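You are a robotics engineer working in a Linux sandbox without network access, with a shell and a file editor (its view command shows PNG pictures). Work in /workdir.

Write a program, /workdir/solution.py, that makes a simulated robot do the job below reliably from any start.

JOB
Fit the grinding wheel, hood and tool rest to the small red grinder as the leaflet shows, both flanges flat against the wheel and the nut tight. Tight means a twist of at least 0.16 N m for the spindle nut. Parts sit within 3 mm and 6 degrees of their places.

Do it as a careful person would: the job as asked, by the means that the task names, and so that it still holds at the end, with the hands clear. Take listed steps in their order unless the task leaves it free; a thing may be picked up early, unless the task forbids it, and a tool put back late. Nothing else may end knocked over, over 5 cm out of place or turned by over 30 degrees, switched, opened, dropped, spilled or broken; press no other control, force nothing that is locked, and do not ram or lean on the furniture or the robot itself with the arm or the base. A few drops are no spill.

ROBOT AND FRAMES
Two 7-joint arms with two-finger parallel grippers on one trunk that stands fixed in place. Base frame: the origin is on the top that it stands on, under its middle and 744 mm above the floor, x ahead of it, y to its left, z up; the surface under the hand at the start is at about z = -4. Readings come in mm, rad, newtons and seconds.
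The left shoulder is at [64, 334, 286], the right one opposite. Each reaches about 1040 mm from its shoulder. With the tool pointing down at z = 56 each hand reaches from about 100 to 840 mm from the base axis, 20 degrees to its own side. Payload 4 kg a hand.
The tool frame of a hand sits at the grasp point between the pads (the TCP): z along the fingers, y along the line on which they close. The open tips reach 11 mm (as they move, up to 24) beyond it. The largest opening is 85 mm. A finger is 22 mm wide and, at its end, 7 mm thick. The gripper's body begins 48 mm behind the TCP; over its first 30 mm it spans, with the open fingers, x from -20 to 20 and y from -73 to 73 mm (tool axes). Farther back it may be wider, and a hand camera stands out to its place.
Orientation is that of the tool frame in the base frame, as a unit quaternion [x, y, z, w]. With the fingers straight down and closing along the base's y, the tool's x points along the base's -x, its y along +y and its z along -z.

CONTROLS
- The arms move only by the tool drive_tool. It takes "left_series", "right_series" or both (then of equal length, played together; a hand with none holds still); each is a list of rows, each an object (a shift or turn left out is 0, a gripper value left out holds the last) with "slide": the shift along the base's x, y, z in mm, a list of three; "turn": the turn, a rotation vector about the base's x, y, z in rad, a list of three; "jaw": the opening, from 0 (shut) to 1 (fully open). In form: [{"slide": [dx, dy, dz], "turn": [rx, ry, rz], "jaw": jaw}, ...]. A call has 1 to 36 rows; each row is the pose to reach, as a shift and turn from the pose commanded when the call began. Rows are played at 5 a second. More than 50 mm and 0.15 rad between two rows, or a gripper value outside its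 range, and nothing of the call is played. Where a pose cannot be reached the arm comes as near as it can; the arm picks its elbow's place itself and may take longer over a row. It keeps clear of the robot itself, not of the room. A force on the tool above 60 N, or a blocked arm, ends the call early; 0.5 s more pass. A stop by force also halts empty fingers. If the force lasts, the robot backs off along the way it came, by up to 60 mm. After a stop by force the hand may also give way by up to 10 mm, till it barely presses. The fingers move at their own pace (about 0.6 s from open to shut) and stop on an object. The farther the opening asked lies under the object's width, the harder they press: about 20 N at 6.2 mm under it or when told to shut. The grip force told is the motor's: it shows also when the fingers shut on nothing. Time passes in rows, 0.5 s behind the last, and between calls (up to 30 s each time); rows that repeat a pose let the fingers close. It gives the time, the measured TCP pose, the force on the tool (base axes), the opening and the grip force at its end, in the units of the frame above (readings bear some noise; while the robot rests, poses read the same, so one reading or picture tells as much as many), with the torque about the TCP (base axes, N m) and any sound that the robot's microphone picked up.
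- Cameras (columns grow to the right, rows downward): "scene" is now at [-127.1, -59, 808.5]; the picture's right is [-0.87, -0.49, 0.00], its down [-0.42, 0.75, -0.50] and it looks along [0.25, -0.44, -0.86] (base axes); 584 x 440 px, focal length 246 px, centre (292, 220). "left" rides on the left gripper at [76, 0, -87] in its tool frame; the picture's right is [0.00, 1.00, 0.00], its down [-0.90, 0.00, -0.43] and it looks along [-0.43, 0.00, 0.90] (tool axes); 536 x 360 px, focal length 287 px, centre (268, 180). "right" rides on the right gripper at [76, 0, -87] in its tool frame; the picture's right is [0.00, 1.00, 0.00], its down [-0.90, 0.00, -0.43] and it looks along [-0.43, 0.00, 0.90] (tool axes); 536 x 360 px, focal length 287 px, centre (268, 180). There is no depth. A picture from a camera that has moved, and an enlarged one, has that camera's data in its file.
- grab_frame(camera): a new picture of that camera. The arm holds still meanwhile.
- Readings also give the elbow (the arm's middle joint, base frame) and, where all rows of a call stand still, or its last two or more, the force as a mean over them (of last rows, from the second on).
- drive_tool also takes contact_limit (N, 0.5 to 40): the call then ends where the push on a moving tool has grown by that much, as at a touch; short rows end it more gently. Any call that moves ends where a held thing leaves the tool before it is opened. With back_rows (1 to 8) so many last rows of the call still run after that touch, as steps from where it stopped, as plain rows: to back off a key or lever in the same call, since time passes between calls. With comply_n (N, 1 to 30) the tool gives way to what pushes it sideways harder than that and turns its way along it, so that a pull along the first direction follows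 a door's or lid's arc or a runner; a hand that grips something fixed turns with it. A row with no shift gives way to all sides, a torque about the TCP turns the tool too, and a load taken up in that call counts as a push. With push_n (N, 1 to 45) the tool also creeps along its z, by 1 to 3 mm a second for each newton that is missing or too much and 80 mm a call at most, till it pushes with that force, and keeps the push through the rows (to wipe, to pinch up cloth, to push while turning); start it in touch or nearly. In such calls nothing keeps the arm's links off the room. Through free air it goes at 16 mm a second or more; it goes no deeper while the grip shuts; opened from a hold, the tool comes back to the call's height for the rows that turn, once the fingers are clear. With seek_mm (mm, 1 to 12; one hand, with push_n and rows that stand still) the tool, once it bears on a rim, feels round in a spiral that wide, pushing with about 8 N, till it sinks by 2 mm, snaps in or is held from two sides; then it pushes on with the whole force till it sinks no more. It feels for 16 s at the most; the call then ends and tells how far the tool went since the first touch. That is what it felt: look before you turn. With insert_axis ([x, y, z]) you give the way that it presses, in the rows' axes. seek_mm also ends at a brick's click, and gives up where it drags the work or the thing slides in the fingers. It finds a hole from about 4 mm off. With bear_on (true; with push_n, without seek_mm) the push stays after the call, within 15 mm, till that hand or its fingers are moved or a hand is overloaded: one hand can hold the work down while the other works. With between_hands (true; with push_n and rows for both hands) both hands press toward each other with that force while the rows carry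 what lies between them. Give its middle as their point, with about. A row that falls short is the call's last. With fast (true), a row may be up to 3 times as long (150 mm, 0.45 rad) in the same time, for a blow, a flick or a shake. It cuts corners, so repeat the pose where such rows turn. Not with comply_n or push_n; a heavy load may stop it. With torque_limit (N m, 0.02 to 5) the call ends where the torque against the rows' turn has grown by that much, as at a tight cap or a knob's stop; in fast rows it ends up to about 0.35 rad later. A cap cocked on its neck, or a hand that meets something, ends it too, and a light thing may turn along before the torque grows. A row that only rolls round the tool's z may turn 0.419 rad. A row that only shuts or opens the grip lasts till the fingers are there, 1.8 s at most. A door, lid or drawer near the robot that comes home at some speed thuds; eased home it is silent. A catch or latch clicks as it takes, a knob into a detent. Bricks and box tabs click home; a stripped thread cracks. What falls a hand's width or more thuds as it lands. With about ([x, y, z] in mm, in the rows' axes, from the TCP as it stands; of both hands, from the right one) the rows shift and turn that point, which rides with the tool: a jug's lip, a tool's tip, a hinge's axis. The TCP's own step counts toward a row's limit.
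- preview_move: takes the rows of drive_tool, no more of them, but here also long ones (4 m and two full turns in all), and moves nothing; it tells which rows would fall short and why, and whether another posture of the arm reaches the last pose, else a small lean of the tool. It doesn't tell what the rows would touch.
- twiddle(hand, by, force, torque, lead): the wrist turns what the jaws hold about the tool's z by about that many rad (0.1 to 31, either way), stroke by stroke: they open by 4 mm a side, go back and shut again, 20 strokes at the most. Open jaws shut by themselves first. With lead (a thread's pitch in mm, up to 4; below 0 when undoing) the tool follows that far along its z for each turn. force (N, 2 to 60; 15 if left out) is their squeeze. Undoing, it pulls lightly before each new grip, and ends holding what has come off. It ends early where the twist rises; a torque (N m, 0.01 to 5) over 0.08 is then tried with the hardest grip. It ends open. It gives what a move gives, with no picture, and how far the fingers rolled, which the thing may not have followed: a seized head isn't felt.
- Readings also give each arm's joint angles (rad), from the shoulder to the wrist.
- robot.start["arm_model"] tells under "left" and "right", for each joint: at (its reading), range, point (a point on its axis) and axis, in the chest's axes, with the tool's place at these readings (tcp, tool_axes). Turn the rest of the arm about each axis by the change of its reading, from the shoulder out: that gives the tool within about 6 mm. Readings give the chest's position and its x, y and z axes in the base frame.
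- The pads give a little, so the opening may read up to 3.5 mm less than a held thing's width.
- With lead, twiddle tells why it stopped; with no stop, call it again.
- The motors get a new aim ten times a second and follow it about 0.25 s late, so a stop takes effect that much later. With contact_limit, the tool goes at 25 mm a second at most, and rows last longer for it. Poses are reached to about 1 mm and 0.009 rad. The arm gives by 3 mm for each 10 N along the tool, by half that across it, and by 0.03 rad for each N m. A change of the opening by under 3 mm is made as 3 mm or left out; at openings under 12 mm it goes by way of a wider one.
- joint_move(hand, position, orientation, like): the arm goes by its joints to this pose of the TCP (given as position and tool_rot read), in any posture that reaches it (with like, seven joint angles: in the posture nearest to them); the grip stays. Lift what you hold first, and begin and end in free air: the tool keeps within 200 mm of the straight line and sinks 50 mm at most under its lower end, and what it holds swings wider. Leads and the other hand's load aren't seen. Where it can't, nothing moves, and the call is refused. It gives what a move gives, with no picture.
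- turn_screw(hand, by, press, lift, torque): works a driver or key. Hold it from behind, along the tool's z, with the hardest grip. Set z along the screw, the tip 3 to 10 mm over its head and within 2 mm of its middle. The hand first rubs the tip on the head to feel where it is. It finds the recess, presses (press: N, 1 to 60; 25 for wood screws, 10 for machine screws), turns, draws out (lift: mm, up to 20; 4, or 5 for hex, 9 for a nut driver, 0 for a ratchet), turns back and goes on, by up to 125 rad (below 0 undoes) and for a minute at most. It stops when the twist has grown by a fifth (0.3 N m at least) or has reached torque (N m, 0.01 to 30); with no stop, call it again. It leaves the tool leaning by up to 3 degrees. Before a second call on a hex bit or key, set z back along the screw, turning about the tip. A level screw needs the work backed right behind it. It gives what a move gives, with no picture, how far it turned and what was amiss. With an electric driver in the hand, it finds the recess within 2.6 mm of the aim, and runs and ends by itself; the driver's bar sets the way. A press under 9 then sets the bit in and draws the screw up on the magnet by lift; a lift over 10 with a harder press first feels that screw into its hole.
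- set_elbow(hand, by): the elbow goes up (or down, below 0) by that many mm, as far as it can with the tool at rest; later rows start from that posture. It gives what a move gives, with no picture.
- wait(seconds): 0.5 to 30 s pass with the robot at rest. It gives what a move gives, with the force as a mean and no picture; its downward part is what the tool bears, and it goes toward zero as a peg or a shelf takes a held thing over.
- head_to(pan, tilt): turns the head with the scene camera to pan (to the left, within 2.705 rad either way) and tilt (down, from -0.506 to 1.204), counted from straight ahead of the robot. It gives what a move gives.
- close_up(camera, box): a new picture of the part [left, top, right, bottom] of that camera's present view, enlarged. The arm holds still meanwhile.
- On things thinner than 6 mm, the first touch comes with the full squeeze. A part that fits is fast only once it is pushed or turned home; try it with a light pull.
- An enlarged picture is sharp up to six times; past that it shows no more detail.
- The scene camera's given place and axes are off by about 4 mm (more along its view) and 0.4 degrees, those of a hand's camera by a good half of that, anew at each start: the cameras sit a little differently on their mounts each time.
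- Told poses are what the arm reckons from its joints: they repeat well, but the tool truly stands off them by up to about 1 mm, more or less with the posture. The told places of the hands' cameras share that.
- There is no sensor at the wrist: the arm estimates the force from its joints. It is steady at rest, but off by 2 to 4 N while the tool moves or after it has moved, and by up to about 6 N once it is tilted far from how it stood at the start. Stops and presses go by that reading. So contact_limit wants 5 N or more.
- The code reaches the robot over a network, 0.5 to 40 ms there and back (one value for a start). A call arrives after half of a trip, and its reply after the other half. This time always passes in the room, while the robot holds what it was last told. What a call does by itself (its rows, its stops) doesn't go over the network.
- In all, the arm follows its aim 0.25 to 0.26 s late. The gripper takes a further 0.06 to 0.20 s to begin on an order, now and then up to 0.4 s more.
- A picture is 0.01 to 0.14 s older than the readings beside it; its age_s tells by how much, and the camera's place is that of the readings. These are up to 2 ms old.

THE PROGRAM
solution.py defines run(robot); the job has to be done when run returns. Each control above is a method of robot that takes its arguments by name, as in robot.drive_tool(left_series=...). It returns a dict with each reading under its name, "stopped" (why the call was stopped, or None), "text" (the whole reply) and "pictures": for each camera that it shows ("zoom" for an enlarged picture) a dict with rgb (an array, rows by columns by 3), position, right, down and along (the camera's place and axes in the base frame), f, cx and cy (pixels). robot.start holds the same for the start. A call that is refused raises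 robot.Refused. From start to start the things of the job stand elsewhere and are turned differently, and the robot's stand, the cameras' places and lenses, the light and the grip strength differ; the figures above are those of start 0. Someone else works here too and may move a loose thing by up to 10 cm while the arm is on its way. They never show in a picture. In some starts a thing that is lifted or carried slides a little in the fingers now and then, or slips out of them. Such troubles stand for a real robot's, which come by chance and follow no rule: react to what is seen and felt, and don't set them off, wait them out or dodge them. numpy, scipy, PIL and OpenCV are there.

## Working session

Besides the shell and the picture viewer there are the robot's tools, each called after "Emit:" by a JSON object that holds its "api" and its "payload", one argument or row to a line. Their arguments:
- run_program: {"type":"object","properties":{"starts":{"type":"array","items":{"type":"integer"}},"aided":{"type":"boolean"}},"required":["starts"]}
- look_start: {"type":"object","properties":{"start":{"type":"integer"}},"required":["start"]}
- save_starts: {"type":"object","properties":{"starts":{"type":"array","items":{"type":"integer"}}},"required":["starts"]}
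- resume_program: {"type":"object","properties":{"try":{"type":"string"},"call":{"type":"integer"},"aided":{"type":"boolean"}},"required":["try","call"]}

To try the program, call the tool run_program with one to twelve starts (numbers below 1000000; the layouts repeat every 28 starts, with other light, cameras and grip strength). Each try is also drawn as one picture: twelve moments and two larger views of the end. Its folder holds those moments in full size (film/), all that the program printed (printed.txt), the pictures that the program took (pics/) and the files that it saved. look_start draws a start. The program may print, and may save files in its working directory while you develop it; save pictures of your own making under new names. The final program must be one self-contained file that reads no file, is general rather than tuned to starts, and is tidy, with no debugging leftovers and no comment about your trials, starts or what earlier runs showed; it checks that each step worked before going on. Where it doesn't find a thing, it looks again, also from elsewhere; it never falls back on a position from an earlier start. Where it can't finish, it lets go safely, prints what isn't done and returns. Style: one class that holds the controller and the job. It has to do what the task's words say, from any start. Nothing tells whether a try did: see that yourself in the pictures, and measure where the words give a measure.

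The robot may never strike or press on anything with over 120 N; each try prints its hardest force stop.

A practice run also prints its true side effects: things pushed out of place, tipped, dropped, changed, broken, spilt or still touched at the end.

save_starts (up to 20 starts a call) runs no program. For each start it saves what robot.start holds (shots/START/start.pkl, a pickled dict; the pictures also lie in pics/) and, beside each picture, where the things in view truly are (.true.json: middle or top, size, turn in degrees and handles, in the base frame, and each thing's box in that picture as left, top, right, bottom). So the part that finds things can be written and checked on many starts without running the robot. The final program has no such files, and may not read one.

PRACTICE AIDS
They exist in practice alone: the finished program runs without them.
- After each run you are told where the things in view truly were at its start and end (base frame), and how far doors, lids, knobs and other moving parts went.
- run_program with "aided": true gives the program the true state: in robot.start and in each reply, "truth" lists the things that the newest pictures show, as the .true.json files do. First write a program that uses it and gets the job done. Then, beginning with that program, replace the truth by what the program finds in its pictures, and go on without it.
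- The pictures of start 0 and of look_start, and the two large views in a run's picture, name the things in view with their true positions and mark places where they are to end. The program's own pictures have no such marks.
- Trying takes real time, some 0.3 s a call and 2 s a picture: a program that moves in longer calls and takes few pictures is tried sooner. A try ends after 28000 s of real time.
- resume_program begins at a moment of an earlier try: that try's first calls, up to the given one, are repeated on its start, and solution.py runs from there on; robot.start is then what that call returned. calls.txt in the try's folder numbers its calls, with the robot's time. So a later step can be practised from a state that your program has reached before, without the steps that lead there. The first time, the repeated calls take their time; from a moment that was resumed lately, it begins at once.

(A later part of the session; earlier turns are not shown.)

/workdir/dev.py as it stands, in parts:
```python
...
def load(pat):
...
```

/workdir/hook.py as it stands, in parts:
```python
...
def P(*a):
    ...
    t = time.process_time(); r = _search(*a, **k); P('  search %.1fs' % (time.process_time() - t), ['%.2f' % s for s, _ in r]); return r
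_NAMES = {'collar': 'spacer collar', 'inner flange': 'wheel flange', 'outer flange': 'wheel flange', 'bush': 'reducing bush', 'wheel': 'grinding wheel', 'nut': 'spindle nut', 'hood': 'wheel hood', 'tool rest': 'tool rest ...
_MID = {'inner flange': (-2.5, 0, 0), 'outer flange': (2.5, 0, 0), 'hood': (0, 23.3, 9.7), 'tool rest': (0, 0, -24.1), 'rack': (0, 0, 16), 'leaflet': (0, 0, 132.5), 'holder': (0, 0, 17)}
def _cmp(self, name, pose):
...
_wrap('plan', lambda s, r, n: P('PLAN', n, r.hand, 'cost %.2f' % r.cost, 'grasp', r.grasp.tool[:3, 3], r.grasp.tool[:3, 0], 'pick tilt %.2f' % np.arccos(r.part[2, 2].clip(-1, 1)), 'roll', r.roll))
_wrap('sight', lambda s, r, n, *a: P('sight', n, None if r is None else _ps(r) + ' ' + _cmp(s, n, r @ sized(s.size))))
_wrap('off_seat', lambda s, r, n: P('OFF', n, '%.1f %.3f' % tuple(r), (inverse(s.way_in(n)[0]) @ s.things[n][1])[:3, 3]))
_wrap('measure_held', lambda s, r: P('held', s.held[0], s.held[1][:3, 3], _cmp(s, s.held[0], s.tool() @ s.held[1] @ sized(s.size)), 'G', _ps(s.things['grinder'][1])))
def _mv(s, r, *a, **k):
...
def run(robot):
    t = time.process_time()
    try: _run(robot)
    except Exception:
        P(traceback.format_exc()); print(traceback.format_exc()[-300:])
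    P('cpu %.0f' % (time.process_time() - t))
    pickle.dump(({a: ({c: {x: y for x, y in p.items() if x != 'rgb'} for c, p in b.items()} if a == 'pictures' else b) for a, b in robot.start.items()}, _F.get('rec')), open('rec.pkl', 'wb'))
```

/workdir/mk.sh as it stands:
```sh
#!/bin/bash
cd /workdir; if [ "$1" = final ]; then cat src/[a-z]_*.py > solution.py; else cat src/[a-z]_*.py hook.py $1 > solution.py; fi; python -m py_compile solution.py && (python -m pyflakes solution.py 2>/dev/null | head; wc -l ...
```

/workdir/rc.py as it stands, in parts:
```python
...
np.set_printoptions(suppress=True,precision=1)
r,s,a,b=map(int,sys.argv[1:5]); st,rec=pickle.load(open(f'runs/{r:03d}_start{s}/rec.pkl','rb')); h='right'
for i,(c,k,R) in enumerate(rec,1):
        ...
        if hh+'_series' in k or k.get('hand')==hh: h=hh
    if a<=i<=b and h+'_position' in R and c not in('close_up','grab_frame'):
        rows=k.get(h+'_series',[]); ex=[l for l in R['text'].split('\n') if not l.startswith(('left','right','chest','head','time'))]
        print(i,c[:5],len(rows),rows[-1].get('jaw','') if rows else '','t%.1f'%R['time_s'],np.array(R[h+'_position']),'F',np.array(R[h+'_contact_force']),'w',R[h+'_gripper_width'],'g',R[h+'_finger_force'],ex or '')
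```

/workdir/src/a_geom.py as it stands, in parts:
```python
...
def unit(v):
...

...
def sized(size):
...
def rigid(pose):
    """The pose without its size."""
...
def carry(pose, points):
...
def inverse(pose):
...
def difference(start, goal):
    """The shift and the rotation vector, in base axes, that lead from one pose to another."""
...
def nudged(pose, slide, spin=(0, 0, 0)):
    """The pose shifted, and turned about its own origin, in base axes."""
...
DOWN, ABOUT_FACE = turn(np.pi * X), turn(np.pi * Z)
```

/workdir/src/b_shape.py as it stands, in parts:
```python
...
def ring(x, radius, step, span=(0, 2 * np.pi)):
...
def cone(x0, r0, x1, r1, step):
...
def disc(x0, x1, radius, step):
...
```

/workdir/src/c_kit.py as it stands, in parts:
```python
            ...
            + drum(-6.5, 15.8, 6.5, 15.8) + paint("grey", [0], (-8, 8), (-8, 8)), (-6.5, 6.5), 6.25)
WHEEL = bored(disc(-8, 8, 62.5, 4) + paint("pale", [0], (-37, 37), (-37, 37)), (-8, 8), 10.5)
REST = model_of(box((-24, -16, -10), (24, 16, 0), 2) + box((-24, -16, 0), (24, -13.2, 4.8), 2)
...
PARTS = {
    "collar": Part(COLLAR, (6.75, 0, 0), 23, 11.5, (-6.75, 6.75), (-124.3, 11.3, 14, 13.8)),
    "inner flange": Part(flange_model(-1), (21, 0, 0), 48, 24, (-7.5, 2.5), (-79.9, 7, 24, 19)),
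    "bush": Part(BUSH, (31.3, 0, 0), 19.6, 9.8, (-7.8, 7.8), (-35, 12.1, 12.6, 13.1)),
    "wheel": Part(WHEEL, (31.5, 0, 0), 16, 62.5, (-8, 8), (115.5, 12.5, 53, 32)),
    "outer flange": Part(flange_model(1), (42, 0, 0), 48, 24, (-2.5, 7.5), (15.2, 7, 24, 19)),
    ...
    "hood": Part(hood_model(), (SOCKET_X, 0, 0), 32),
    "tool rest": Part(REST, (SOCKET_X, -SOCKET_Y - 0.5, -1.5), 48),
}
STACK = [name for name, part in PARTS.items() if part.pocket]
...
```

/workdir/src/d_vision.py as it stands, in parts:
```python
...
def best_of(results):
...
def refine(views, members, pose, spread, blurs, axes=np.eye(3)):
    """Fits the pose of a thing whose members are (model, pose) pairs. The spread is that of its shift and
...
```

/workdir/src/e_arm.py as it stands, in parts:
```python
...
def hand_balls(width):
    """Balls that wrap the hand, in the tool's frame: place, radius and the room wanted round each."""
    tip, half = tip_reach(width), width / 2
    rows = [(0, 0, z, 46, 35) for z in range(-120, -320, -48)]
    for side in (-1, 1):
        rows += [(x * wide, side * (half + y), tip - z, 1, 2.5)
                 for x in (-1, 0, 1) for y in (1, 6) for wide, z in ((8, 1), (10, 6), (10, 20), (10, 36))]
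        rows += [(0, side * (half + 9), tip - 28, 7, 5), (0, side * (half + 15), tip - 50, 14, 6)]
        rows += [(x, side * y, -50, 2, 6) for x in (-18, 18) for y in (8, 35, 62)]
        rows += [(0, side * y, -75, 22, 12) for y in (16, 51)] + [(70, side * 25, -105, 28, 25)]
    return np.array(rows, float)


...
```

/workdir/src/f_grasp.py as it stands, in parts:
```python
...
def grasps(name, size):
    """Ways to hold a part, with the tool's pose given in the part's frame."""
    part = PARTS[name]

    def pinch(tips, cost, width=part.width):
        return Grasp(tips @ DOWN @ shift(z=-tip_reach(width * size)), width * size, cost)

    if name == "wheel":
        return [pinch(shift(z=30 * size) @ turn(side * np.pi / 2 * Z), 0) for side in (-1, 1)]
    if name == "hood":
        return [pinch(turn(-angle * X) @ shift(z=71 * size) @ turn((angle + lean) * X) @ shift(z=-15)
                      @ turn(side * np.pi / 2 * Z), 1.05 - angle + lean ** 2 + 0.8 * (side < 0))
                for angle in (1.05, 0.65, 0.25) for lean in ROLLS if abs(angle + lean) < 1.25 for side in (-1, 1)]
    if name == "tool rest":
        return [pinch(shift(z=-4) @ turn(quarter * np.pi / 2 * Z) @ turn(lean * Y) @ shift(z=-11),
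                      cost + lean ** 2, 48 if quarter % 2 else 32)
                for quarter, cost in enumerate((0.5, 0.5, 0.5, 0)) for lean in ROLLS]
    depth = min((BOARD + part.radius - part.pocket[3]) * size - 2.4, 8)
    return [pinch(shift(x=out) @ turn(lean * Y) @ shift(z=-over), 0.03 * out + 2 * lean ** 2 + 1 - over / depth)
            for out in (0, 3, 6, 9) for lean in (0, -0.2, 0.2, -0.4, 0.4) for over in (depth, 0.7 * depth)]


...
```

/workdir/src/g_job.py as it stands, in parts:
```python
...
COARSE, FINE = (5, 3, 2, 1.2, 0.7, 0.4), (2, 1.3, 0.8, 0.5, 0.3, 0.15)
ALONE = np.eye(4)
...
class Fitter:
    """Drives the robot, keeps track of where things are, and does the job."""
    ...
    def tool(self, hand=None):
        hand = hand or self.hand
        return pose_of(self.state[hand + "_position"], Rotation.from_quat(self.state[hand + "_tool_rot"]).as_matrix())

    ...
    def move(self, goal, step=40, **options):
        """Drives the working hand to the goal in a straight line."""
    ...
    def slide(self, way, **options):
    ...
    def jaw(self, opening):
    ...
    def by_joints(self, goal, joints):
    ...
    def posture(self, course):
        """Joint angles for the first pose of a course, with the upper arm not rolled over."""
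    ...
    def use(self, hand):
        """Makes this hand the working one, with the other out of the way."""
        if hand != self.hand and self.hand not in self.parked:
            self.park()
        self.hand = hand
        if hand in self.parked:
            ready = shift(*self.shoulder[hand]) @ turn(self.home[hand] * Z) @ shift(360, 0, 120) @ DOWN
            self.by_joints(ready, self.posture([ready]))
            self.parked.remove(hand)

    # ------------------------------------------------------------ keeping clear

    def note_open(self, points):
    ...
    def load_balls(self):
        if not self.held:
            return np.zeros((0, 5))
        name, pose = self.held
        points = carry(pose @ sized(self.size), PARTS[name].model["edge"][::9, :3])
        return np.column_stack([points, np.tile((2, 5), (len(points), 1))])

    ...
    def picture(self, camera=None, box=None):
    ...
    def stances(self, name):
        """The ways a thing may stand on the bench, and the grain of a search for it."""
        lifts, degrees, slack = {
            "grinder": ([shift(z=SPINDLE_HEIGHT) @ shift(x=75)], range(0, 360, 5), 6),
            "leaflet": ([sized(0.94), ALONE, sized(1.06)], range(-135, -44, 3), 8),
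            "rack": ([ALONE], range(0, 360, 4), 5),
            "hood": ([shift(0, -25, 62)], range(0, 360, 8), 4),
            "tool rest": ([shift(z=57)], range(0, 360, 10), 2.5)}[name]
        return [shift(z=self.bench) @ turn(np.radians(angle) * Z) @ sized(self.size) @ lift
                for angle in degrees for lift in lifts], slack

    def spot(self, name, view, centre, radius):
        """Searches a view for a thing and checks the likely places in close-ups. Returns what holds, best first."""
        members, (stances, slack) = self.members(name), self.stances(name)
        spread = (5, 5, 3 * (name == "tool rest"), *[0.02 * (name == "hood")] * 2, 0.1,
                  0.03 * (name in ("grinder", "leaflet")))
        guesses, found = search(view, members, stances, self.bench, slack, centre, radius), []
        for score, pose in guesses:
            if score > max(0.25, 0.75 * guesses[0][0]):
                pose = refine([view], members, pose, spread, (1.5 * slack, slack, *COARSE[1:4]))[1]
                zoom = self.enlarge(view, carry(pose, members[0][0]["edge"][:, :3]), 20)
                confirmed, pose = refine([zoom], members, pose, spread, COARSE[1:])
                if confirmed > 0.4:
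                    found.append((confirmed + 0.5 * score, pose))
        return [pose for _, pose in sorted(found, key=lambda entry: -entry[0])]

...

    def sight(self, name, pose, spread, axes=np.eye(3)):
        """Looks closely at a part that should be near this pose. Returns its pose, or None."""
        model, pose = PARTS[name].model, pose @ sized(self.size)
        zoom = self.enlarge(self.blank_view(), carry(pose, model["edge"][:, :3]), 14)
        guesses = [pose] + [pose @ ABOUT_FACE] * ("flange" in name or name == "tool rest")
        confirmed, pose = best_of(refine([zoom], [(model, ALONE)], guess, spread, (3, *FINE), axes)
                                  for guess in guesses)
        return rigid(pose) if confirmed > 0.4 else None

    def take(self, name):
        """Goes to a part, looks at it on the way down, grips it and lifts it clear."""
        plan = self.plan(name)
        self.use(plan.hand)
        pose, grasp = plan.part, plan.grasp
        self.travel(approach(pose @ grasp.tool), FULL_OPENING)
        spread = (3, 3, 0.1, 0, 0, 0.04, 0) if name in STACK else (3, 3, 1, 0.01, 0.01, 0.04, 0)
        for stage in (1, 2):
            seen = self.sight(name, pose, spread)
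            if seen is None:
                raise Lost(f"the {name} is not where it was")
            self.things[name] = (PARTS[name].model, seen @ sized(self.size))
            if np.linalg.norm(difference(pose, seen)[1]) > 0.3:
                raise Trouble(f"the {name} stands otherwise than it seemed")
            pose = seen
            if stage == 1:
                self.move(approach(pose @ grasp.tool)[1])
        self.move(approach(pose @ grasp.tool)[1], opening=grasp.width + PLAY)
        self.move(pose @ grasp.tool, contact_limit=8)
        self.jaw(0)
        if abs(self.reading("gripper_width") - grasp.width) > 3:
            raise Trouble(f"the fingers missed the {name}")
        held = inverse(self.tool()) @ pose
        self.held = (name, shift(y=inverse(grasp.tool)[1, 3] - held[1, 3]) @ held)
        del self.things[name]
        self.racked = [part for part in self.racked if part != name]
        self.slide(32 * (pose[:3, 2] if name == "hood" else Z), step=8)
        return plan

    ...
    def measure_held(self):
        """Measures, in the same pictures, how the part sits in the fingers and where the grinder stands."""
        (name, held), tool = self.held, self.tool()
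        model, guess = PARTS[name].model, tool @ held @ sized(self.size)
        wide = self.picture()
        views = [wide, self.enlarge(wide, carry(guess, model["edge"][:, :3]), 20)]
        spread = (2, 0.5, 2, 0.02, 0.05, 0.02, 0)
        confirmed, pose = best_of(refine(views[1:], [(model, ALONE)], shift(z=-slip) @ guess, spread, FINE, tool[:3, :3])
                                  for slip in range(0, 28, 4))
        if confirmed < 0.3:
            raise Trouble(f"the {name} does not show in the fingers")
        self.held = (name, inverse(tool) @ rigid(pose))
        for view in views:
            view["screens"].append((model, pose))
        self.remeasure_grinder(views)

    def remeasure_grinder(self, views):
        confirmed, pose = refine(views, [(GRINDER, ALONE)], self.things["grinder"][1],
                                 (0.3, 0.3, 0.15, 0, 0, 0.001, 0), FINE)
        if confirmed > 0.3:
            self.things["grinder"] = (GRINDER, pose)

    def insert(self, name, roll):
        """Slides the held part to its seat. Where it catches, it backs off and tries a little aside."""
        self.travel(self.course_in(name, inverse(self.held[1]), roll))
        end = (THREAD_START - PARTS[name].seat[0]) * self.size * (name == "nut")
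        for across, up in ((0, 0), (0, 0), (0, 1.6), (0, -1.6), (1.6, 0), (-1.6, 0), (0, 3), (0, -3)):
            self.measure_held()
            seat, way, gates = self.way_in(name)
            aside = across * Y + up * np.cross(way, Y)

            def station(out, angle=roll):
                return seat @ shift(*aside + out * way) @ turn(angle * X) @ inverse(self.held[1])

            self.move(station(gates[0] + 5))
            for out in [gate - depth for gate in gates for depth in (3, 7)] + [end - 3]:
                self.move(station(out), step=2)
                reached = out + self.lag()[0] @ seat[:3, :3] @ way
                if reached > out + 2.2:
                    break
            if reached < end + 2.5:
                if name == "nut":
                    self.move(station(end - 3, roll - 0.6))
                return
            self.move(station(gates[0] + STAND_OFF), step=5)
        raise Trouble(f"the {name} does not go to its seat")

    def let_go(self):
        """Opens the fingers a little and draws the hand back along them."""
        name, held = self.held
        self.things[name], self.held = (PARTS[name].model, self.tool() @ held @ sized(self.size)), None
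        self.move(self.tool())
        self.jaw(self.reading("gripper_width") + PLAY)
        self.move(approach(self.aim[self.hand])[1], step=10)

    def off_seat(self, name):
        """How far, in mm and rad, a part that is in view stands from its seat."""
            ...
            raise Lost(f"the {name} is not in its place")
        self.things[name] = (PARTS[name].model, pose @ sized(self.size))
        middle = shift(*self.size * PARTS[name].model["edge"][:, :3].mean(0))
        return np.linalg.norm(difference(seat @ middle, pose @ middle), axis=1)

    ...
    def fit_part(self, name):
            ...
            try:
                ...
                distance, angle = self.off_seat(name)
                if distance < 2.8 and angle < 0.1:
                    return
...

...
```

```bash
cd /workdir && cat > ev.py <<'E'
# ev.py RUN [STARTS]: in-hand slips and moved things, from the truth in aided runs
import sys,pickle,glob,numpy as np
from scipy.spatial.transform import Rotation as Ro
np.set_printoptions(suppress=True,precision=0)
r=int(sys.argv[1])
for d in sorted(glob.glob(f'runs/{r:03d}_start*'),key=lambda d:int(d.split('start')[1])):
    if sys.argv[2:] and d.split('start')[1] not in sys.argv[2:]: continue
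    try: st,rec=pickle.load(open(d+'/rec.pkl','rb'))
    except Exception: continue
    print('==',d); last={}; h='right'; ref=None; lifts=0
    for i,(c,k,R) in enumerate(rec,1):
        for hh in('left','right'):
            if hh+'_series' in k or k.get('hand')==hh: h=hh
        if h+'_position' not in R: continue
        p=np.array(R[h+'_position']); M=Ro.from_quat(R[h+'_tool_rot']).as_matrix(); T=R.get('truth',[]); grip=R[h+'_finger_force']>10
        if not grip: ref=None
        near=[t for t in T if np.linalg.norm(t['centre']-p)<75 and t['name'] not in('wheel rack','peg holder')]
        if grip and ref is None and near:
            t=min(near,key=lambda t:np.linalg.norm(t['centre']-p-M[:,2]*20)); ref=[t['name'],(t['centre']-p)@M,R['time_s'],p[2]]
        elif ref:
            c_=[t for t in T if t['name']==ref[0]]
            if c_:
                t=min(c_,key=lambda t:np.linalg.norm((t['centre']-p)@M-ref[1])); q=(t['centre']-p)@M
                if np.linalg.norm(q-ref[1])>2.6: print(' SLIP',i,ref[0],q-ref[1],'dt %.1f'%(R['time_s']-ref[2]),'up %d'%(p[2]-ref[3]),'w',R[h+'_gripper_width'],t['centre'],'tilt',t['tilt']); ref[1]=q
        for t in T:
            if t['name'] in('wheel rack','peg holder','tool rest','wheel hood','grinding wheel','spindle nut','reducing bush','spacer collar'):
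                o=last.get(t['name'])
                if o and np.linalg.norm(np.subtract(t['centre'],o[0]['centre']))>6 and not(ref and ref[0]==t['name']): print(' MOVED',o[1],i,'t%d'%R['time_s'],t['name'],o[0]['centre'],np.subtract(t['centre'],o[0]['centre']),t['yaw']-o[0]['yaw'],'tilt',t['tilt'],'hand',p)
                last[t['name']]=(t,i)
E
python ev.py 20; python ev.py 19 | head -5; python rc.py 19 1 447 453
```

```text
== runs/020_start0
== runs/020_start1
 SLIP 147 grinding wheel [ 1. -1. 15.] dt 1.6 up 31 w 15.2 [394.0, -776.0, 83.0] tilt 90
== runs/020_start2
 SLIP 231 spindle nut [0. 0. 3.] dt 2.3 up -5 w 33.1 [286.0, -230.0, 96.0] tilt 90
 SLIP 232 spindle nut [  7. -50.  35.] dt 3.3 up 55 w 0.0 [286.0, -230.0, 96.0] tilt 90
== runs/020_start3
== runs/020_start4
 SLIP 116 wheel flange [4. 1. 0.] dt 14.8 up 68 w 49.3 [288.0, 128.0, 102.0] tilt 86
 SLIP 156 grinding wheel [ -1.  59. 168.] dt 2.7 up 149 w 0.0 [256.0, -164.0, 55.0] tilt 15
== runs/020_start5
 SLIP 123 reducing bush [ -2.   1. -43.] dt 2.9 up 144 w 15.6 [131.0, -823.0, 203.0] tilt 92
== runs/019_start1
 SLIP 449 wheel hood [-2.  1. 15.] dt 1.5 up 31 w 30.0 [337.0, -464.0, 115.0] tilt 3
 SLIP 461 wheel hood [ 3. -1.  2.] dt 11.0 up 29 w 30.0 [336.0, -463.0, 112.0] tilt 5
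 SLIP 470 wheel hood [2. 0. 2.] dt 20.3 up 38 w 30.0 [336.0, -461.0, 121.0] tilt 6
 SLIP 485 wheel hood [3. 1. 2.] dt 31.9 up 25 w 30.0 [335.0, -463.0, 108.0] tilt 6
447 drive 2  t615.9 [ 371.5 -459.6  133.2] F [ 1.  -2.   1.9] w 40.7 g 0.0 
448 drive 1 0.0 t617.0 [ 371.5 -459.9  134.5] F [ 0.  -1.6  2.6] w 30.0 g 40.1 
449 drive 5  t618.5 [ 370.3 -459.2  165.8] F [1.5 0.2 0.8] w 30.0 g 39.7 
450 drive 3  t619.8 [ 370.3 -459.5  279.6] F [ 1.6 -1.6  1.3] w 30.0 g 39.7 
451 drive 1  t620.5 [ 375.  -459.9  280.1] F [ 1.7 -1.5  0.9] w 30.0 g 39.3 
452 drive 3  t621.8 [ 374.4 -460.2  170.5] F [ 1.1 -0.2  0.1] w 30.0 g 39.4 
```

```bash
cd /workdir && python - <<'E'
import pickle,subprocess
for s in range(6):
    st,rec=pickle.load(open(f'runs/020_start{s}/rec.pkl','rb'))
    T={t['name']:t for _,_,r in [(0,0,st)]+rec[:75] for t in r.get('truth',[])}
    g=[l for l in open(f'runs/020_start{s}/log.txt') if 'note grinder' in l][-1]
    k=T['wheel rack']['size'][0]/300
    print(s,'k %.3f'%k,T['grinding wheel']['size'],'spindle z %.1f %.1f'%(T['grinding wheel']['centre'][2]+k*(99-71.5),T['wheel rack']['centre'][2]+k*(99-16)),g[12:].strip())
E
grep -h "fit.*sight_wheel\|fit.*held_wheel" runs/020_start3/log.txt | head -5 | sed 's/  */ /g'
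```

```text
0 k 0.970 [121.0, 120.0, 16.0] spindle z 92.7 91.5 ote grinder [ 221.3 -492.6   92.5] y-94.8 t0.0 k0.965
1 k 0.943 [118.0, 117.0, 15.0] spindle z 91.9 91.3 ote grinder [ 315.9 -436.6   91.3] y-83.2 t0.0 k0.945
2 k 0.980 [123.0, 122.0, 16.0] spindle z 95.0 94.3 ote grinder [ 240.3 -184.1   96.2] y-44.8 t0.0 k0.976
3 k 0.973 [122.0, 121.0, 16.0] spindle z 92.8 91.8 ote grinder [ 243.2 -603.8   92.5] y-91.6 t0.0 k0.970
4 k 1.023 [128.0, 127.0, 16.0] spindle z 102.1 100.9 ote grinder [287.2 148.  103.4] y-89.1 t0.0 k1.023
5 k 0.970 [121.0, 120.0, 16.0] spindle z 93.7 92.5 ote grinder [ 297.7 -581.7   93.4] y-87.1 t0.0 k0.965
 140 165 fit 80 sight_wheel share 0.67 98 [ 114.8 -891.7 65.8] y-83.8 t0.0 k0.970 f651 [ -3.7 -1.1 -60.7 0. 0. -4.8 -0. ]
 142 166 fit 81 sight_wheel share 0.55 91 [ 115. -891.4 65.7] y-83.6 t0.0 k0.970 f467 [ 0.2 0.4 -139.7 0. 0. 3.4 -0. ]
 151 177 fit 82 measure_held_wheel share 0.61 86 [ 241.5 -690.4 92. ] y-91.7 t0.1 k0.970 f339 [-1.8 -0. 0.6 -3.4 0. 0.9 -0. ]
 151 177 fit 83 measure_held_wheel share 0.61 86 [ 241.6 -690.4 92. ] y-91.7 t0.1 k0.970 f339 [-1.8 -0. -3.3 -3.6 0. 1.1 0. ]
 151 177 fit 84 measure_held_wheel share 0.74 80 [ 241.8 -690.7 90.7] y-92.0 t0.6 k0.970 f339 [-2. -0.4 -6. 8.6 -0.2 5.4 0. ]
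```

```bash
cd /workdir && python - <<'E'
p='src/g_job.py'; s=open(p).read()
def rep(a,b,n=1):
    global s
    assert s.count(a)>=1,a
    s=s.replace(a,b)
rep('''            self.by_joints(ready, self.posture([ready]))
''','''            try:
                self.by_joints(ready, self.posture([ready]))
            except Trouble:
                self.move(ready)
''')
rep('''carry(pose @ sized(self.size), PARTS[name].model["edge"][::9, :3])''','''carry(pose, PARTS[name].model["edge"][::9, :3])''')
rep('''range(-135, -44, 3), 8)''','''range(-150, -29, 4), 8)''')
rep('''(5, 5, 3 * (name == "tool rest"),''','''(5, 5, 3 * (name in ("tool rest", "leaflet")),''')
rep('''if score > max(0.25, 0.75 * guesses[0][0]):''','''if score > max(0.25, 0.7 * guesses[0][0]):''')
rep('''if confirmed > 0.4:
                    found''','''if confirmed > 0.4 + 0.15 * (name == "leaflet"):
                    found''')
rep('''    def sight(self, name, pose, spread, axes=np.eye(3)):''','''    def sight(self, name, pose, spread, axes=np.eye(3), two_way=False):''')
rep('''        model, pose = PARTS[name].model, pose @ sized(self.size)
''','''        model, pose = PARTS[name].model, rigid(pose) @ sized(self.size)
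''')
rep('''        guesses = [pose] + [pose @ ABOUT_FACE] * ("flange" in name or name == "tool rest")
        confirmed, pose = best_of(refine([zoom], [(model, ALONE)], guess, spread, (3, *FINE), axes)
                                  for guess in guesses)
        return rigid(pose) if confirmed > 0.4 else None
''','''        guesses = [pose] + [pose @ ABOUT_FACE] * two_way
        confirmed, pose = best_of(refine([zoom], [(model, ALONE)], guess, spread, (3, *FINE), axes)
                                  for guess in guesses)
        return pose if confirmed > 0.4 else None
''')
rep('''(3, 3, 0.1, 0, 0, 0.04, 0) if name in STACK''','''(3, 3, 0, 0, 0, 0.04, 0.004) if name in STACK''')
rep('''            seen = self.sight(name, pose, spread)''','''            seen = self.sight(name, pose, spread, two_way=name == "tool rest")''')
rep('''(PARTS[name].model, seen @ sized(self.size))''','''(PARTS[name].model, seen)''')
rep('''            pose = seen
''','''            pose = rigid(seen)
''')
rep('''held = inverse(self.tool()) @ pose''','''held = inverse(self.tool()) @ seen''')
rep('''PARTS[name].model, tool @ held @ sized(self.size)''','''PARTS[name].model, tool @ held''')
rep('''        self.held = (name, inverse(tool) @ rigid(pose))
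''','''        ray, slip = unit(guess[:3, 3] - wide["camera"][:3, 3]), pose[:3, 3] - guess[:3, 3]
        if np.linalg.norm(np.cross(slip, ray)) < 1 and name in STACK:
            pose = nudged(pose, -ray * (slip @ ray))
        self.held = (name, inverse(tool) @ pose)
''')
rep('''(0.3, 0.3, 0.15, 0, 0, 0.001, 0)''','''(0.5, 0.5, 0, 0, 0, 0.001, 0)''')
rep('''inverse(self.held[1])''','''inverse(rigid(self.held[1]))''')
rep('''self.tool() @ held @ sized(self.size)), None''','''self.tool() @ held), None''')
rep('''(PARTS[name].model, pose @ sized(self.size))
        middle''','''(PARTS[name].model, pose)
        middle''')
rep('''difference(seat @ middle, pose @ middle)''','''difference(seat @ middle, rigid(pose) @ middle)''')
rep('''if distance < 2.8 and angle < 0.1:''','''if distance < (5 if name in STACK[:-1] else 3) and angle < 0.1:''')
rep('''if reached < end + 2.5:''','''if reached < end + 3.5:''')
open(p,'w').write(s)
p='src/c_kit.py'; s=open(p).read()
rep('''disc(-8, 8, 62.5, 4) +''','''cone(-8, 62.3, 8, 62.3, 1.2) + ring(-8, 62.3, 4) + ring(8, 62.3, 4)
              +''')
open(p,'w').write(s)
p='src/e_arm.py'; s=open(p).read()
rep('''tip - z, 1, 2.5)''','''tip - z, 1, 2)''')
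rep('''((8, 1), (10, 6), (10, 20), (10, 36))]''','''((10, 1), (10, 8), (10, 20), (10, 36))]
        rows += [(x, side * (half + 9), tip - 50, 5, 3) for x in (-14.5, 14.5)]''')
open(p,'w').write(s)
p='src/f_grasp.py'; s=open(p).read()
rep('''0.03 * out + 2 * lean ** 2 + 1 - over / depth)
            for out in (0, 3, 6, 9) for lean in (0, -0.2, 0.2, -0.4, 0.4) for over in (depth, 0.7 * depth)]''','''(out / 11) ** 2 + 2 * lean ** 2 + 1 - over / depth)
            for out in (0, 3, 6, 9, 11) for lean in (0, -0.2, 0.2, -0.4, 0.4) for over in (depth, 0.7 * depth)]''')
open(p,'w').write(s)
p='hook.py'; s=open(p).read()
rep("_cmp(s, n, r @ sized(s.size))","_cmp(s, n, r)")
rep("s.tool() @ s.held[1] @ sized(s.size)","s.tool() @ s.held[1]")
rep("lambda s, r, n, *a: P('sight'","lambda s, r, n, *a, **k: P('sight'")
rep("print(traceback.format_exc()[-300:])","print(traceback.format_exc()[-100:])")
open(p,'w').write(s)
E
cat > tmp/goon.py <<'E'
_fp = Fitter.fit_part
def _fit_part(self, name):
    try: _fp(self, name)
    except Trouble as e:
        P('GIVEUP', name, e); print('GIVEUP', name)
        self.picture('scene'); self.picture()
        self.held = None
        for f in (lambda: self.jaw(85), lambda: self.slide(80 * Z)):
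            try: f()
            except Trouble: pass
Fitter.fit_part = _fit_part
E
./mk.sh tmp/goon.py
```

```text
1328 solution.py
```

Emit:
{"api": "run_program", "payload": {
  "starts": [2,3,6,7,8,9,10,11],
  "aided": true
}}

```text
start 2: the program ran to its end; ended at 625 s after 456 calls; force stops 0; side effects: none; picture: runs/021_start2/film.png
truly, at the start (base frame, mm): spacer collar middle [265.0, -326.0, 18.0], turned 51.0 degrees; wheel flange middle [298.0, -352.0, 31.0], turned -129.0 degrees; reducing bush middle [334.0, -381.0, 17.0], turned 51.0 degrees; grinding wheel middle [449.0, -472.0, 68.0], turned 51.0 degrees; wheel flange middle [374.0, -413.0, 31.0], turned 51.0 degrees; tool rest middle [255.0, 76.0, 27.0], turned 19.0 degrees; wheel hood middle [8.0, 138.0, 68.0], turned -46.0 degrees; spindle nut middle [407.0, -439.0, 24.0], turned 51.0 degrees; leaflet middle [512.0, -132.0, 126.0], turned -55.0 degrees; wheel rack middle [361.0, -402.0, 13.0], turned -39.0 degrees
truly, at the end (base frame, mm): spacer collar middle [245.0, -189.0, 95.0], turned 45.0 degrees; wheel flange middle [253.0, -197.0, 95.0], turned -135.0 degrees; grinding wheel middle [262.0, -206.0, 94.0], turned 45.0 degrees; tool rest middle [206.0, -264.0, 71.0], turned -44.0 degrees; wheel hood middle [277.0, -192.0, 102.0], turned -45.0 degrees; spindle nut middle [279.0, -224.0, 96.0], turned -135.0 degrees; leaflet middle [512.0, -132.0, 126.0], turned -55.0 degrees; wheel rack middle [361.0, -402.0, 13.0], turned -39.0 degrees

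start 3: the program ran to its end; ended at 569 s after 385 calls; force stops 0; side effects: none; picture: runs/021_start3/film.png
truly, at the start (base frame, mm): spacer collar middle [90.0, -660.0, 16.0], turned 6.0 degrees; wheel flange middle [95.0, -701.0, 28.0], turned -174.0 degrees; reducing bush middle [100.0, -747.0, 15.0], turned 6.0 degrees; grinding wheel middle [116.0, -892.0, 66.0], turned 6.0 degrees; wheel flange middle [105.0, -797.0, 28.0], turned 6.0 degrees; tool rest middle [308.0, -410.0, 32.0], turned -10.0 degrees; wheel hood middle [263.0, -185.0, 65.0], turned -124.0 degrees; spindle nut middle [110.0, -839.0, 21.0], turned 6.0 degrees; leaflet middle [567.0, 207.0, 135.0], turned -91.0 degrees; burnt clutch shoe middle [362.0, -24.0, 6.0], turned -91.0 degrees; burnt clutch shoe middle [360.0, -99.0, 6.0], turned -84.0 degrees; relined clutch shoe middle [365.0, 50.0, 5.0], turned -104.0 degrees; knurled nut middle [376.0, 121.0, 2.0], turned -91.0 degrees; wheel rack middle [103.0, -781.0, 11.0], turned -84.0 degrees
truly, at the end (base frame, mm): spacer collar middle [242.0, -610.0, 92.0], turned -2.0 degrees; grinding wheel middle [242.0, -635.0, 92.0], turned -2.0 degrees; wheel flange middle [101.0, -772.0, 17.0], turned 8.0 degrees; tool rest middle [308.0, -410.0, 32.0], turned -10.0 degrees; wheel hood middle [262.0, -635.0, 100.0], turned -91.0 degrees; spindle nut middle [241.0, -659.0, 93.0], turned -1.0 degrees; wheel rack middle [103.0, -780.0, 11.0], turned -84.0 degrees; leaflet middle [491.0, -712.0, 135.0], turned -76.0 degrees
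stopped in row 3 (right hand): the held thing left the tool; the commanded pose is now the measured one
GIVEUP outer flange
no hand can bring the tool rest to its place
no hand can bring the tool rest to its place
no hand can bring the tool rest to its place
no hand can bring the tool rest to its place
GIVEUP tool rest

start 6: the program ran to its end; ended at 373 s after 298 calls; force stops 2, the hardest at 60 N; side effects: none; picture: runs/021_start6/film.png
truly, at the start (base frame, mm): wheel flange middle [96.0, -747.0, 23.0], turned -161.0 degrees; grinding wheel middle [156.0, -920.0, 58.0], turned 19.0 degrees; wheel flange middle [126.0, -835.0, 23.0], turned 19.0 degrees; tool rest middle [334.0, -313.0, 19.0], turned -164.0 degrees; wheel hood middle [182.0, -250.0, 58.0], turned -73.0 degrees; spindle nut middle [139.0, -872.0, 16.0], turned 19.0 degrees; leaflet middle [551.0, 242.0, 122.0], turned -88.0 degrees; burnt clutch shoe middle [362.0, -1.0, 1.0], turned -88.0 degrees; burnt clutch shoe middle [365.0, -79.0, 1.0], turned 99.0 degrees; relined clutch shoe middle [360.0, 72.0, 1.0], turned -101.0 degrees; knurled nut middle [366.0, 144.0, -2.0], turned -88.0 degrees; leaflet middle [510.0, -690.0, 122.0], turned -85.0 degrees; relined clutch shoe middle [217.0, -9.0, 1.0], turned -83.0 degrees; relined clutch shoe middle [220.0, -84.0, 1.0], turned -92.0 degrees
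truly, at the end (base frame, mm): spacer collar middle [281.0, -591.0, 84.0], turned 2.0 degrees; grinding wheel middle [283.0, -665.0, 49.0], turned 4.0 degrees; wheel flange middle [287.0, -711.0, -4.0], turned 2.0 degrees; tool rest middle [207.0, -617.0, 60.0], turned -87.0 degrees; wheel hood middle [302.0, -613.0, 90.0], turned -88.0 degrees; spindle nut middle [284.0, -666.0, 121.0], turned 2.0 degrees; leaflet middle [510.0, -690.0, 122.0], turned -85.0 degrees; wheel rack middle [121.0, -819.0, 6.0], turned -71.0 degrees; peg holder middle [251.0, -282.0, 7.0], turned -73.0 degrees
the wheel does not go to its seat
GIVEUP wheel
stopped in row 3 (right hand): the force on the tool passed its limit at 60 N (the readings are from after the stop); the commanded pose is now the measured one
GIVEUP outer flange
stopped in row 2 (right hand): the force on the tool passed its limit at 60 N (the readings are from after the stop); the commanded pose is now the measured one
GIVEUP nut

start 7: the program ran to its end; ended at 561 s after 388 calls; force stops 0; side effects: none; picture: runs/021_start7/film.png
truly, at the start (base frame, mm): spacer collar middle [186.0, 3.0, 20.0], turned 18.0 degrees; wheel flange middle [198.0, -36.0, 32.0], turned -162.0 degrees; grinding wheel middle [256.0, -216.0, 69.0], turned 18.0 degrees; wheel flange middle [227.0, -127.0, 32.0], turned 18.0 degrees; tool rest middle [242.0, 381.0, 28.0], turned -167.0 degrees; wheel hood middle [305.0, 496.0, 68.0], turned -71.0 degrees; spindle nut middle [240.0, -166.0, 25.0], turned 18.0 degrees; leaflet middle [518.0, 66.0, 134.0], turned -87.0 degrees; wheel rack middle [222.0, -111.0, 15.0], turned -72.0 degrees; peg holder middle [378.0, 466.0, 16.0], turned -71.0 degrees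; burnt clutch shoe middle [341.0, 633.0, 9.0], turned -83.0 degrees; burnt clutch shoe middle [341.0, 708.0, 9.0], turned -90.0 degrees; relined clutch shoe middle [341.0, 782.0, 9.0], turned -103.0 degrees
truly, at the end (base frame, mm): spacer collar middle [241.0, 119.0, 95.0], turned 1.0 degrees; grinding wheel middle [241.0, 96.0, 94.0], turned 1.0 degrees; wheel flange middle [241.0, 83.0, 95.0], turned 1.0 degrees; tool rest middle [163.0, 95.0, 71.0], turned -90.0 degrees; wheel hood middle [261.0, 95.0, 102.0], turned -90.0 degrees; spindle nut middle [241.0, 72.0, 95.0], turned 0.0 degrees; leaflet middle [518.0, 66.0, 134.0], turned -87.0 degrees; wheel rack middle [222.0, -111.0, 15.0], turned -72.0 degrees

start 8: the program ran to its end; ended at 587 s after 398 calls; force stops 0; side effects: none; picture: runs/021_start8/film.png
truly, at the start (base frame, mm): spacer collar middle [278.0, -172.0, 12.0], turned -20.0 degrees; wheel flange middle [264.0, -210.0, 24.0], turned 160.0 degrees; reducing bush middle [248.0, -253.0, 10.0], turned -20.0 degrees; grinding wheel middle [199.0, -390.0, 61.0], turned -20.0 degrees; wheel flange middle [231.0, -301.0, 24.0], turned -20.0 degrees; tool rest middle [282.0, 304.0, 30.0], turned 147.0 degrees; wheel hood middle [256.0, 396.0, 61.0], turned -131.0 degrees; spindle nut middle [217.0, -340.0, 17.0], turned -20.0 degrees; leaflet middle [520.0, 21.0, 121.0], turned -87.0 degrees; wheel rack middle [237.0, -285.0, 7.0], turned -110.0 degrees; peg holder middle [267.0, 317.0, 8.0], turned -131.0 degrees
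truly, at the end (base frame, mm): spacer collar middle [219.0, 28.0, 88.0], turned -5.0 degrees; grinding wheel middle [216.0, 4.0, 87.0], turned 175.0 degrees; tool rest middle [137.0, 11.0, 64.0], turned -95.0 degrees; wheel hood middle [236.0, 2.0, 95.0], turned -95.0 degrees; spindle nut middle [214.0, -20.0, 88.0], turned 175.0 degrees; leaflet middle [520.0, 21.0, 121.0], turned -87.0 degrees; wheel rack middle [237.0, -285.0, 7.0], turned -110.0 degrees; peg holder middle [266.0, 318.0, 8.0], turned -130.0 degrees

start 9: the program ran to its end; ended at 361 s after 308 calls; force stops 0; side effects: none; picture: runs/021_start9/film.png
truly, at the start (base frame, mm): wheel flange middle [189.0, -35.0, 27.0], turned 152.0 degrees; grinding wheel middle [103.0, -200.0, 63.0], turned -28.0 degrees; tool rest middle [566.0, 298.0, 23.0], turned 112.0 degrees; wheel hood middle [499.0, 482.0, 63.0], turned -159.0 degrees; spindle nut middle [127.0, -154.0, 20.0], turned -28.0 degrees; peg holder middle [471.0, 409.0, 11.0], turned -159.0 degrees; leaflet middle [547.0, 23.0, 118.0], turned -122.0 degrees; relined clutch shoe middle [595.0, 548.0, 5.0], turned -135.0 degrees
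truly, at the end (base frame, mm): spacer collar middle [292.0, 135.0, 89.0], turned -41.0 degrees; grinding wheel middle [277.0, 117.0, 88.0], turned -41.0 degrees; wheel flange middle [268.0, 107.0, 89.0], turned -41.0 degrees; tool rest middle [218.0, 167.0, 65.0], turned -131.0 degrees; wheel hood middle [292.0, 104.0, 96.0], turned -131.0 degrees; spindle nut middle [267.0, 106.0, 9.0], turned -49.0 degrees; leaflet middle [547.0, 23.0, 118.0], turned -122.0 degrees; wheel rack middle [153.0, -104.0, 10.0], turned -118.0 degrees; peg holder middle [471.0, 409.0, 11.0], turned -159.0 degrees
the nut does not go to its seat
GIVEUP nut

start 10: the program ran to its end; ended at 601 s after 441 calls; force stops 0; side effects: wf collar on the floor; picture: runs/021_start10/film.png
truly, at the start (base frame, mm): spacer collar middle [311.0, -619.0, 19.0], turned -31.0 degrees; wheel flange middle [290.0, -654.0, 31.0], turned 149.0 degrees; reducing bush middle [267.0, -693.0, 17.0], turned -31.0 degrees; grinding wheel middle [195.0, -816.0, 67.0], turned -31.0 degrees; wheel flange middle [242.0, -736.0, 31.0], turned -31.0 degrees; tool rest middle [188.0, -97.0, 36.0], turned -151.0 degrees; wheel hood middle [180.0, -33.0, 67.0], turned -109.0 degrees; spindle nut middle [221.0, -771.0, 24.0], turned -31.0 degrees; wheel rack middle [250.0, -722.0, 14.0], turned -121.0 degrees; burnt clutch shoe middle [363.0, 90.0, 8.0], turned -87.0 degrees; burnt clutch shoe middle [369.0, 165.0, 8.0], turned -94.0 degrees
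truly, at the end (base frame, mm): wheel flange middle [226.0, -413.0, 94.0], turned 176.0 degrees; reducing bush middle [225.0, -425.0, 93.0], turned -4.0 degrees; grinding wheel middle [225.0, -433.0, 92.0], turned -2.0 degrees; wheel flange middle [193.0, -617.0, 3.0], turned 162.0 degrees; tool rest middle [188.0, -97.0, 36.0], turned -151.0 degrees; wheel hood middle [244.0, -440.0, 100.0], turned -94.0 degrees; spindle nut middle [223.0, -462.0, 94.0], turned 176.0 degrees; leaflet middle [496.0, -389.0, 121.0], turned -95.0 degrees; wheel rack middle [250.0, -722.0, 14.0], turned -121.0 degrees
stopped in row 5 (right hand): the held thing left the tool; the commanded pose is now the measured one
GIVEUP collar
the wheel is not in its place
the wheel is not where it was
the wheel is not where it was
the wheel is not where it was
GIVEUP wheel
stopped in row 5 (right hand): the held thing left the tool; the commanded pose is now the measured one
GIVEUP outer flange
no hand can bring the tool rest to its place
no hand can bring the tool rest to its place
no hand can bring the tool rest to its place
no hand can bring the tool rest to its place
GIVEUP tool rest

start 11: the program ran to its end; ended at 402 s after 298 calls; force stops 0; side effects: none; picture: runs/021_start11/film.png
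truly, at the start (base frame, mm): spacer collar middle [236.0, -33.0, 12.0], turned -9.0 degrees; wheel flange middle [230.0, -74.0, 24.0], turned 171.0 degrees; grinding wheel middle [201.0, -262.0, 61.0], turned -9.0 degrees; wheel flange middle [215.0, -169.0, 24.0], turned -9.0 degrees; tool rest middle [326.0, 397.0, 20.0], turned -29.0 degrees; wheel hood middle [184.0, 452.0, 61.0], turned -125.0 degrees; spindle nut middle [209.0, -209.0, 18.0], turned -9.0 degrees; leaflet middle [539.0, 83.0, 129.0], turned -93.0 degrees; wheel rack middle [218.0, -152.0, 7.0], turned -99.0 degrees; peg holder middle [202.0, 375.0, 8.0], turned -125.0 degrees
truly, at the end (base frame, mm): spacer collar middle [261.0, 65.0, 88.0], turned 176.0 degrees; grinding wheel middle [259.0, 39.0, 87.0], turned 176.0 degrees; wheel flange middle [215.0, -169.0, 24.0], turned -9.0 degrees; tool rest middle [180.0, 47.0, 64.0], turned -94.0 degrees; wheel hood middle [279.0, 40.0, 95.0], turned -94.0 degrees; spindle nut middle [257.0, 9.0, 88.0], turned -4.0 degrees; leaflet middle [539.0, 83.0, 129.0], turned -93.0 degrees; wheel rack middle [218.0, -152.0, 7.0], turned -99.0 degrees; peg holder middle [202.0, 375.0, 8.0], turned -125.0 degrees
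no hand can bring the outer flange to its place
no hand can bring the outer flange to its place
no hand can bring the outer flange to its place
no hand can bring the outer flange to its place
GIVEUP outer flange
the nut is not in its place
the nut is not where it was
the nut is not where it was
the nut is not where it was
GIVEUP nut
```

```bash
cd /workdir; python ev.py 21 | cut -c1-130 | awk '/==/{n=0} n++<7'; for s in 2 3 6 7 8 9 10 11; do echo -n "$s: "; grep -E " held " runs/021_start$s/log.txt | grep ERR | awk '{print $4}' | uniq -c | tr -s ' \n' ' '; echo; done
```

```text
== runs/021_start2
 SLIP 149 grinding wheel [-0.  1.  5.] dt 9.7 up 27 w 15.6 [291.0, -236.0, 91.0] tilt 90
== runs/021_start3
 SLIP 147 grinding wheel [ 0. -0. 18.] dt 1.5 up 31 w 15.7 [116.0, -892.0, 79.0] tilt 90
 SLIP 174 wheel flange [  4.   2. 150.] dt 2.8 up 136 w 0.0 [101.0, -772.0, 17.0] tilt 8
 SLIP 362 wheel hood [1. 1. 3.] dt 10.0 up 70 w 31.4 [266.0, -635.0, 135.0] tilt 3
== runs/021_start6
 SLIP 153 grinding wheel [0. 1. 3.] dt 7.1 up 25 w 14.7 [284.0, -668.0, 80.0] tilt 90
 MOVED 160 161 t207 reducing bush [282.0, -613.0, 84.0] [  2. -45.   0.] -1.0 tilt 88 hand [ 284. -668.  142.]
 MOVED 161 164 t208 reducing bush [284.0, -658.0, 84.0] [-1.  9.  0.] -2.0 tilt 87 hand [ 283. -659.  142.]
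 MOVED 164 165 t210 reducing bush [283.0, -649.0, 84.0] [0. 8. 0.] -1.0 tilt 86 hand [ 284. -652.  142.]
 MOVED 166 167 t213 reducing bush [283.0, -637.0, 84.0] [-1. 21.  0.] 1.0 tilt 88 hand [ 283. -625.  141.]
 MOVED 169 170 t219 reducing bush [282.0, -614.0, 84.0] [  2. -44.   0.] -6.0 tilt 86 hand [ 284. -669.  142.]
== runs/021_start7
== runs/021_start8
== runs/021_start9
 MOVED 242 245 t273 spindle nut [242.0, 75.0, 87.0] [ 25.  31. -78.] -9.0 tilt 0 hand [241.  75. 102.]
 SLIP 259 wheel hood [-3. -1. -0.] dt 9.8 up 68 w 30.0 [294.0, 103.0, 133.0] tilt 1
 SLIP 293 tool rest [3. 0. 1.] dt 17.0 up 78 w 45.1 [216.0, 169.0, 101.0] tilt 0
== runs/021_start10
 SLIP 71 spacer collar [118.  25. 164.] dt 4.3 up 140 w 0.0 [152.0, -614.0, 10.0] tilt 90
 MOVED 71 74 t97 spacer collar [152.0, -614.0, 10.0] [-253.   -4.    0.] -180.0 tilt 90 hand [ 238. -506.  179.]
 MOVED 74 75 t98 spacer collar [-101.0, -618.0, 10.0] [-171.   -4. -465.] 0.0 tilt 86 hand [ 238. -506.  259.]
 MOVED 75 76 t99 spacer collar [-272.0, -622.0, -455.0] [  56. -403. -273.] 76.0 tilt 98 hand [ 238. -506.  259.]
 MOVED 76 77 t101 spacer collar [-216.0, -1025.0, -728.0] [-135.  695.   -2.] 25.0 tilt 90 hand [ 275. -681.  170.]
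 MOVED 77 78 t102 spacer collar [-351.0, -330.0, -730.0] [-47. 225.   0.] 180.0 tilt 90 hand [ 275. -681.  171.]
== runs/021_start11
2:  1 collar 1 inner 1 bush 2 wheel 1 outer 1 nut 1 hood 1 tool 
3:  1 collar 1 inner 1 bush 1 wheel 1 nut 1 hood 
6:  1 collar 1 inner 1 bush 8 wheel 1 hood 1 tool 
7:  1 collar 1 inner 1 bush 1 wheel 1 outer 1 nut 1 hood 1 tool 
8:  1 collar 1 inner 1 bush 1 wheel 1 outer 1 nut 1 hood 1 tool 
9:  1 collar 1 inner 1 bush 1 wheel 1 outer 8 nut 3 hood 1 tool 
10:  1 inner 1 bush 1 wheel 2 nut 8 hood 
11:  1 collar 1 inner 1 bush 1 wheel 1 nut 1 hood 1 tool 
```

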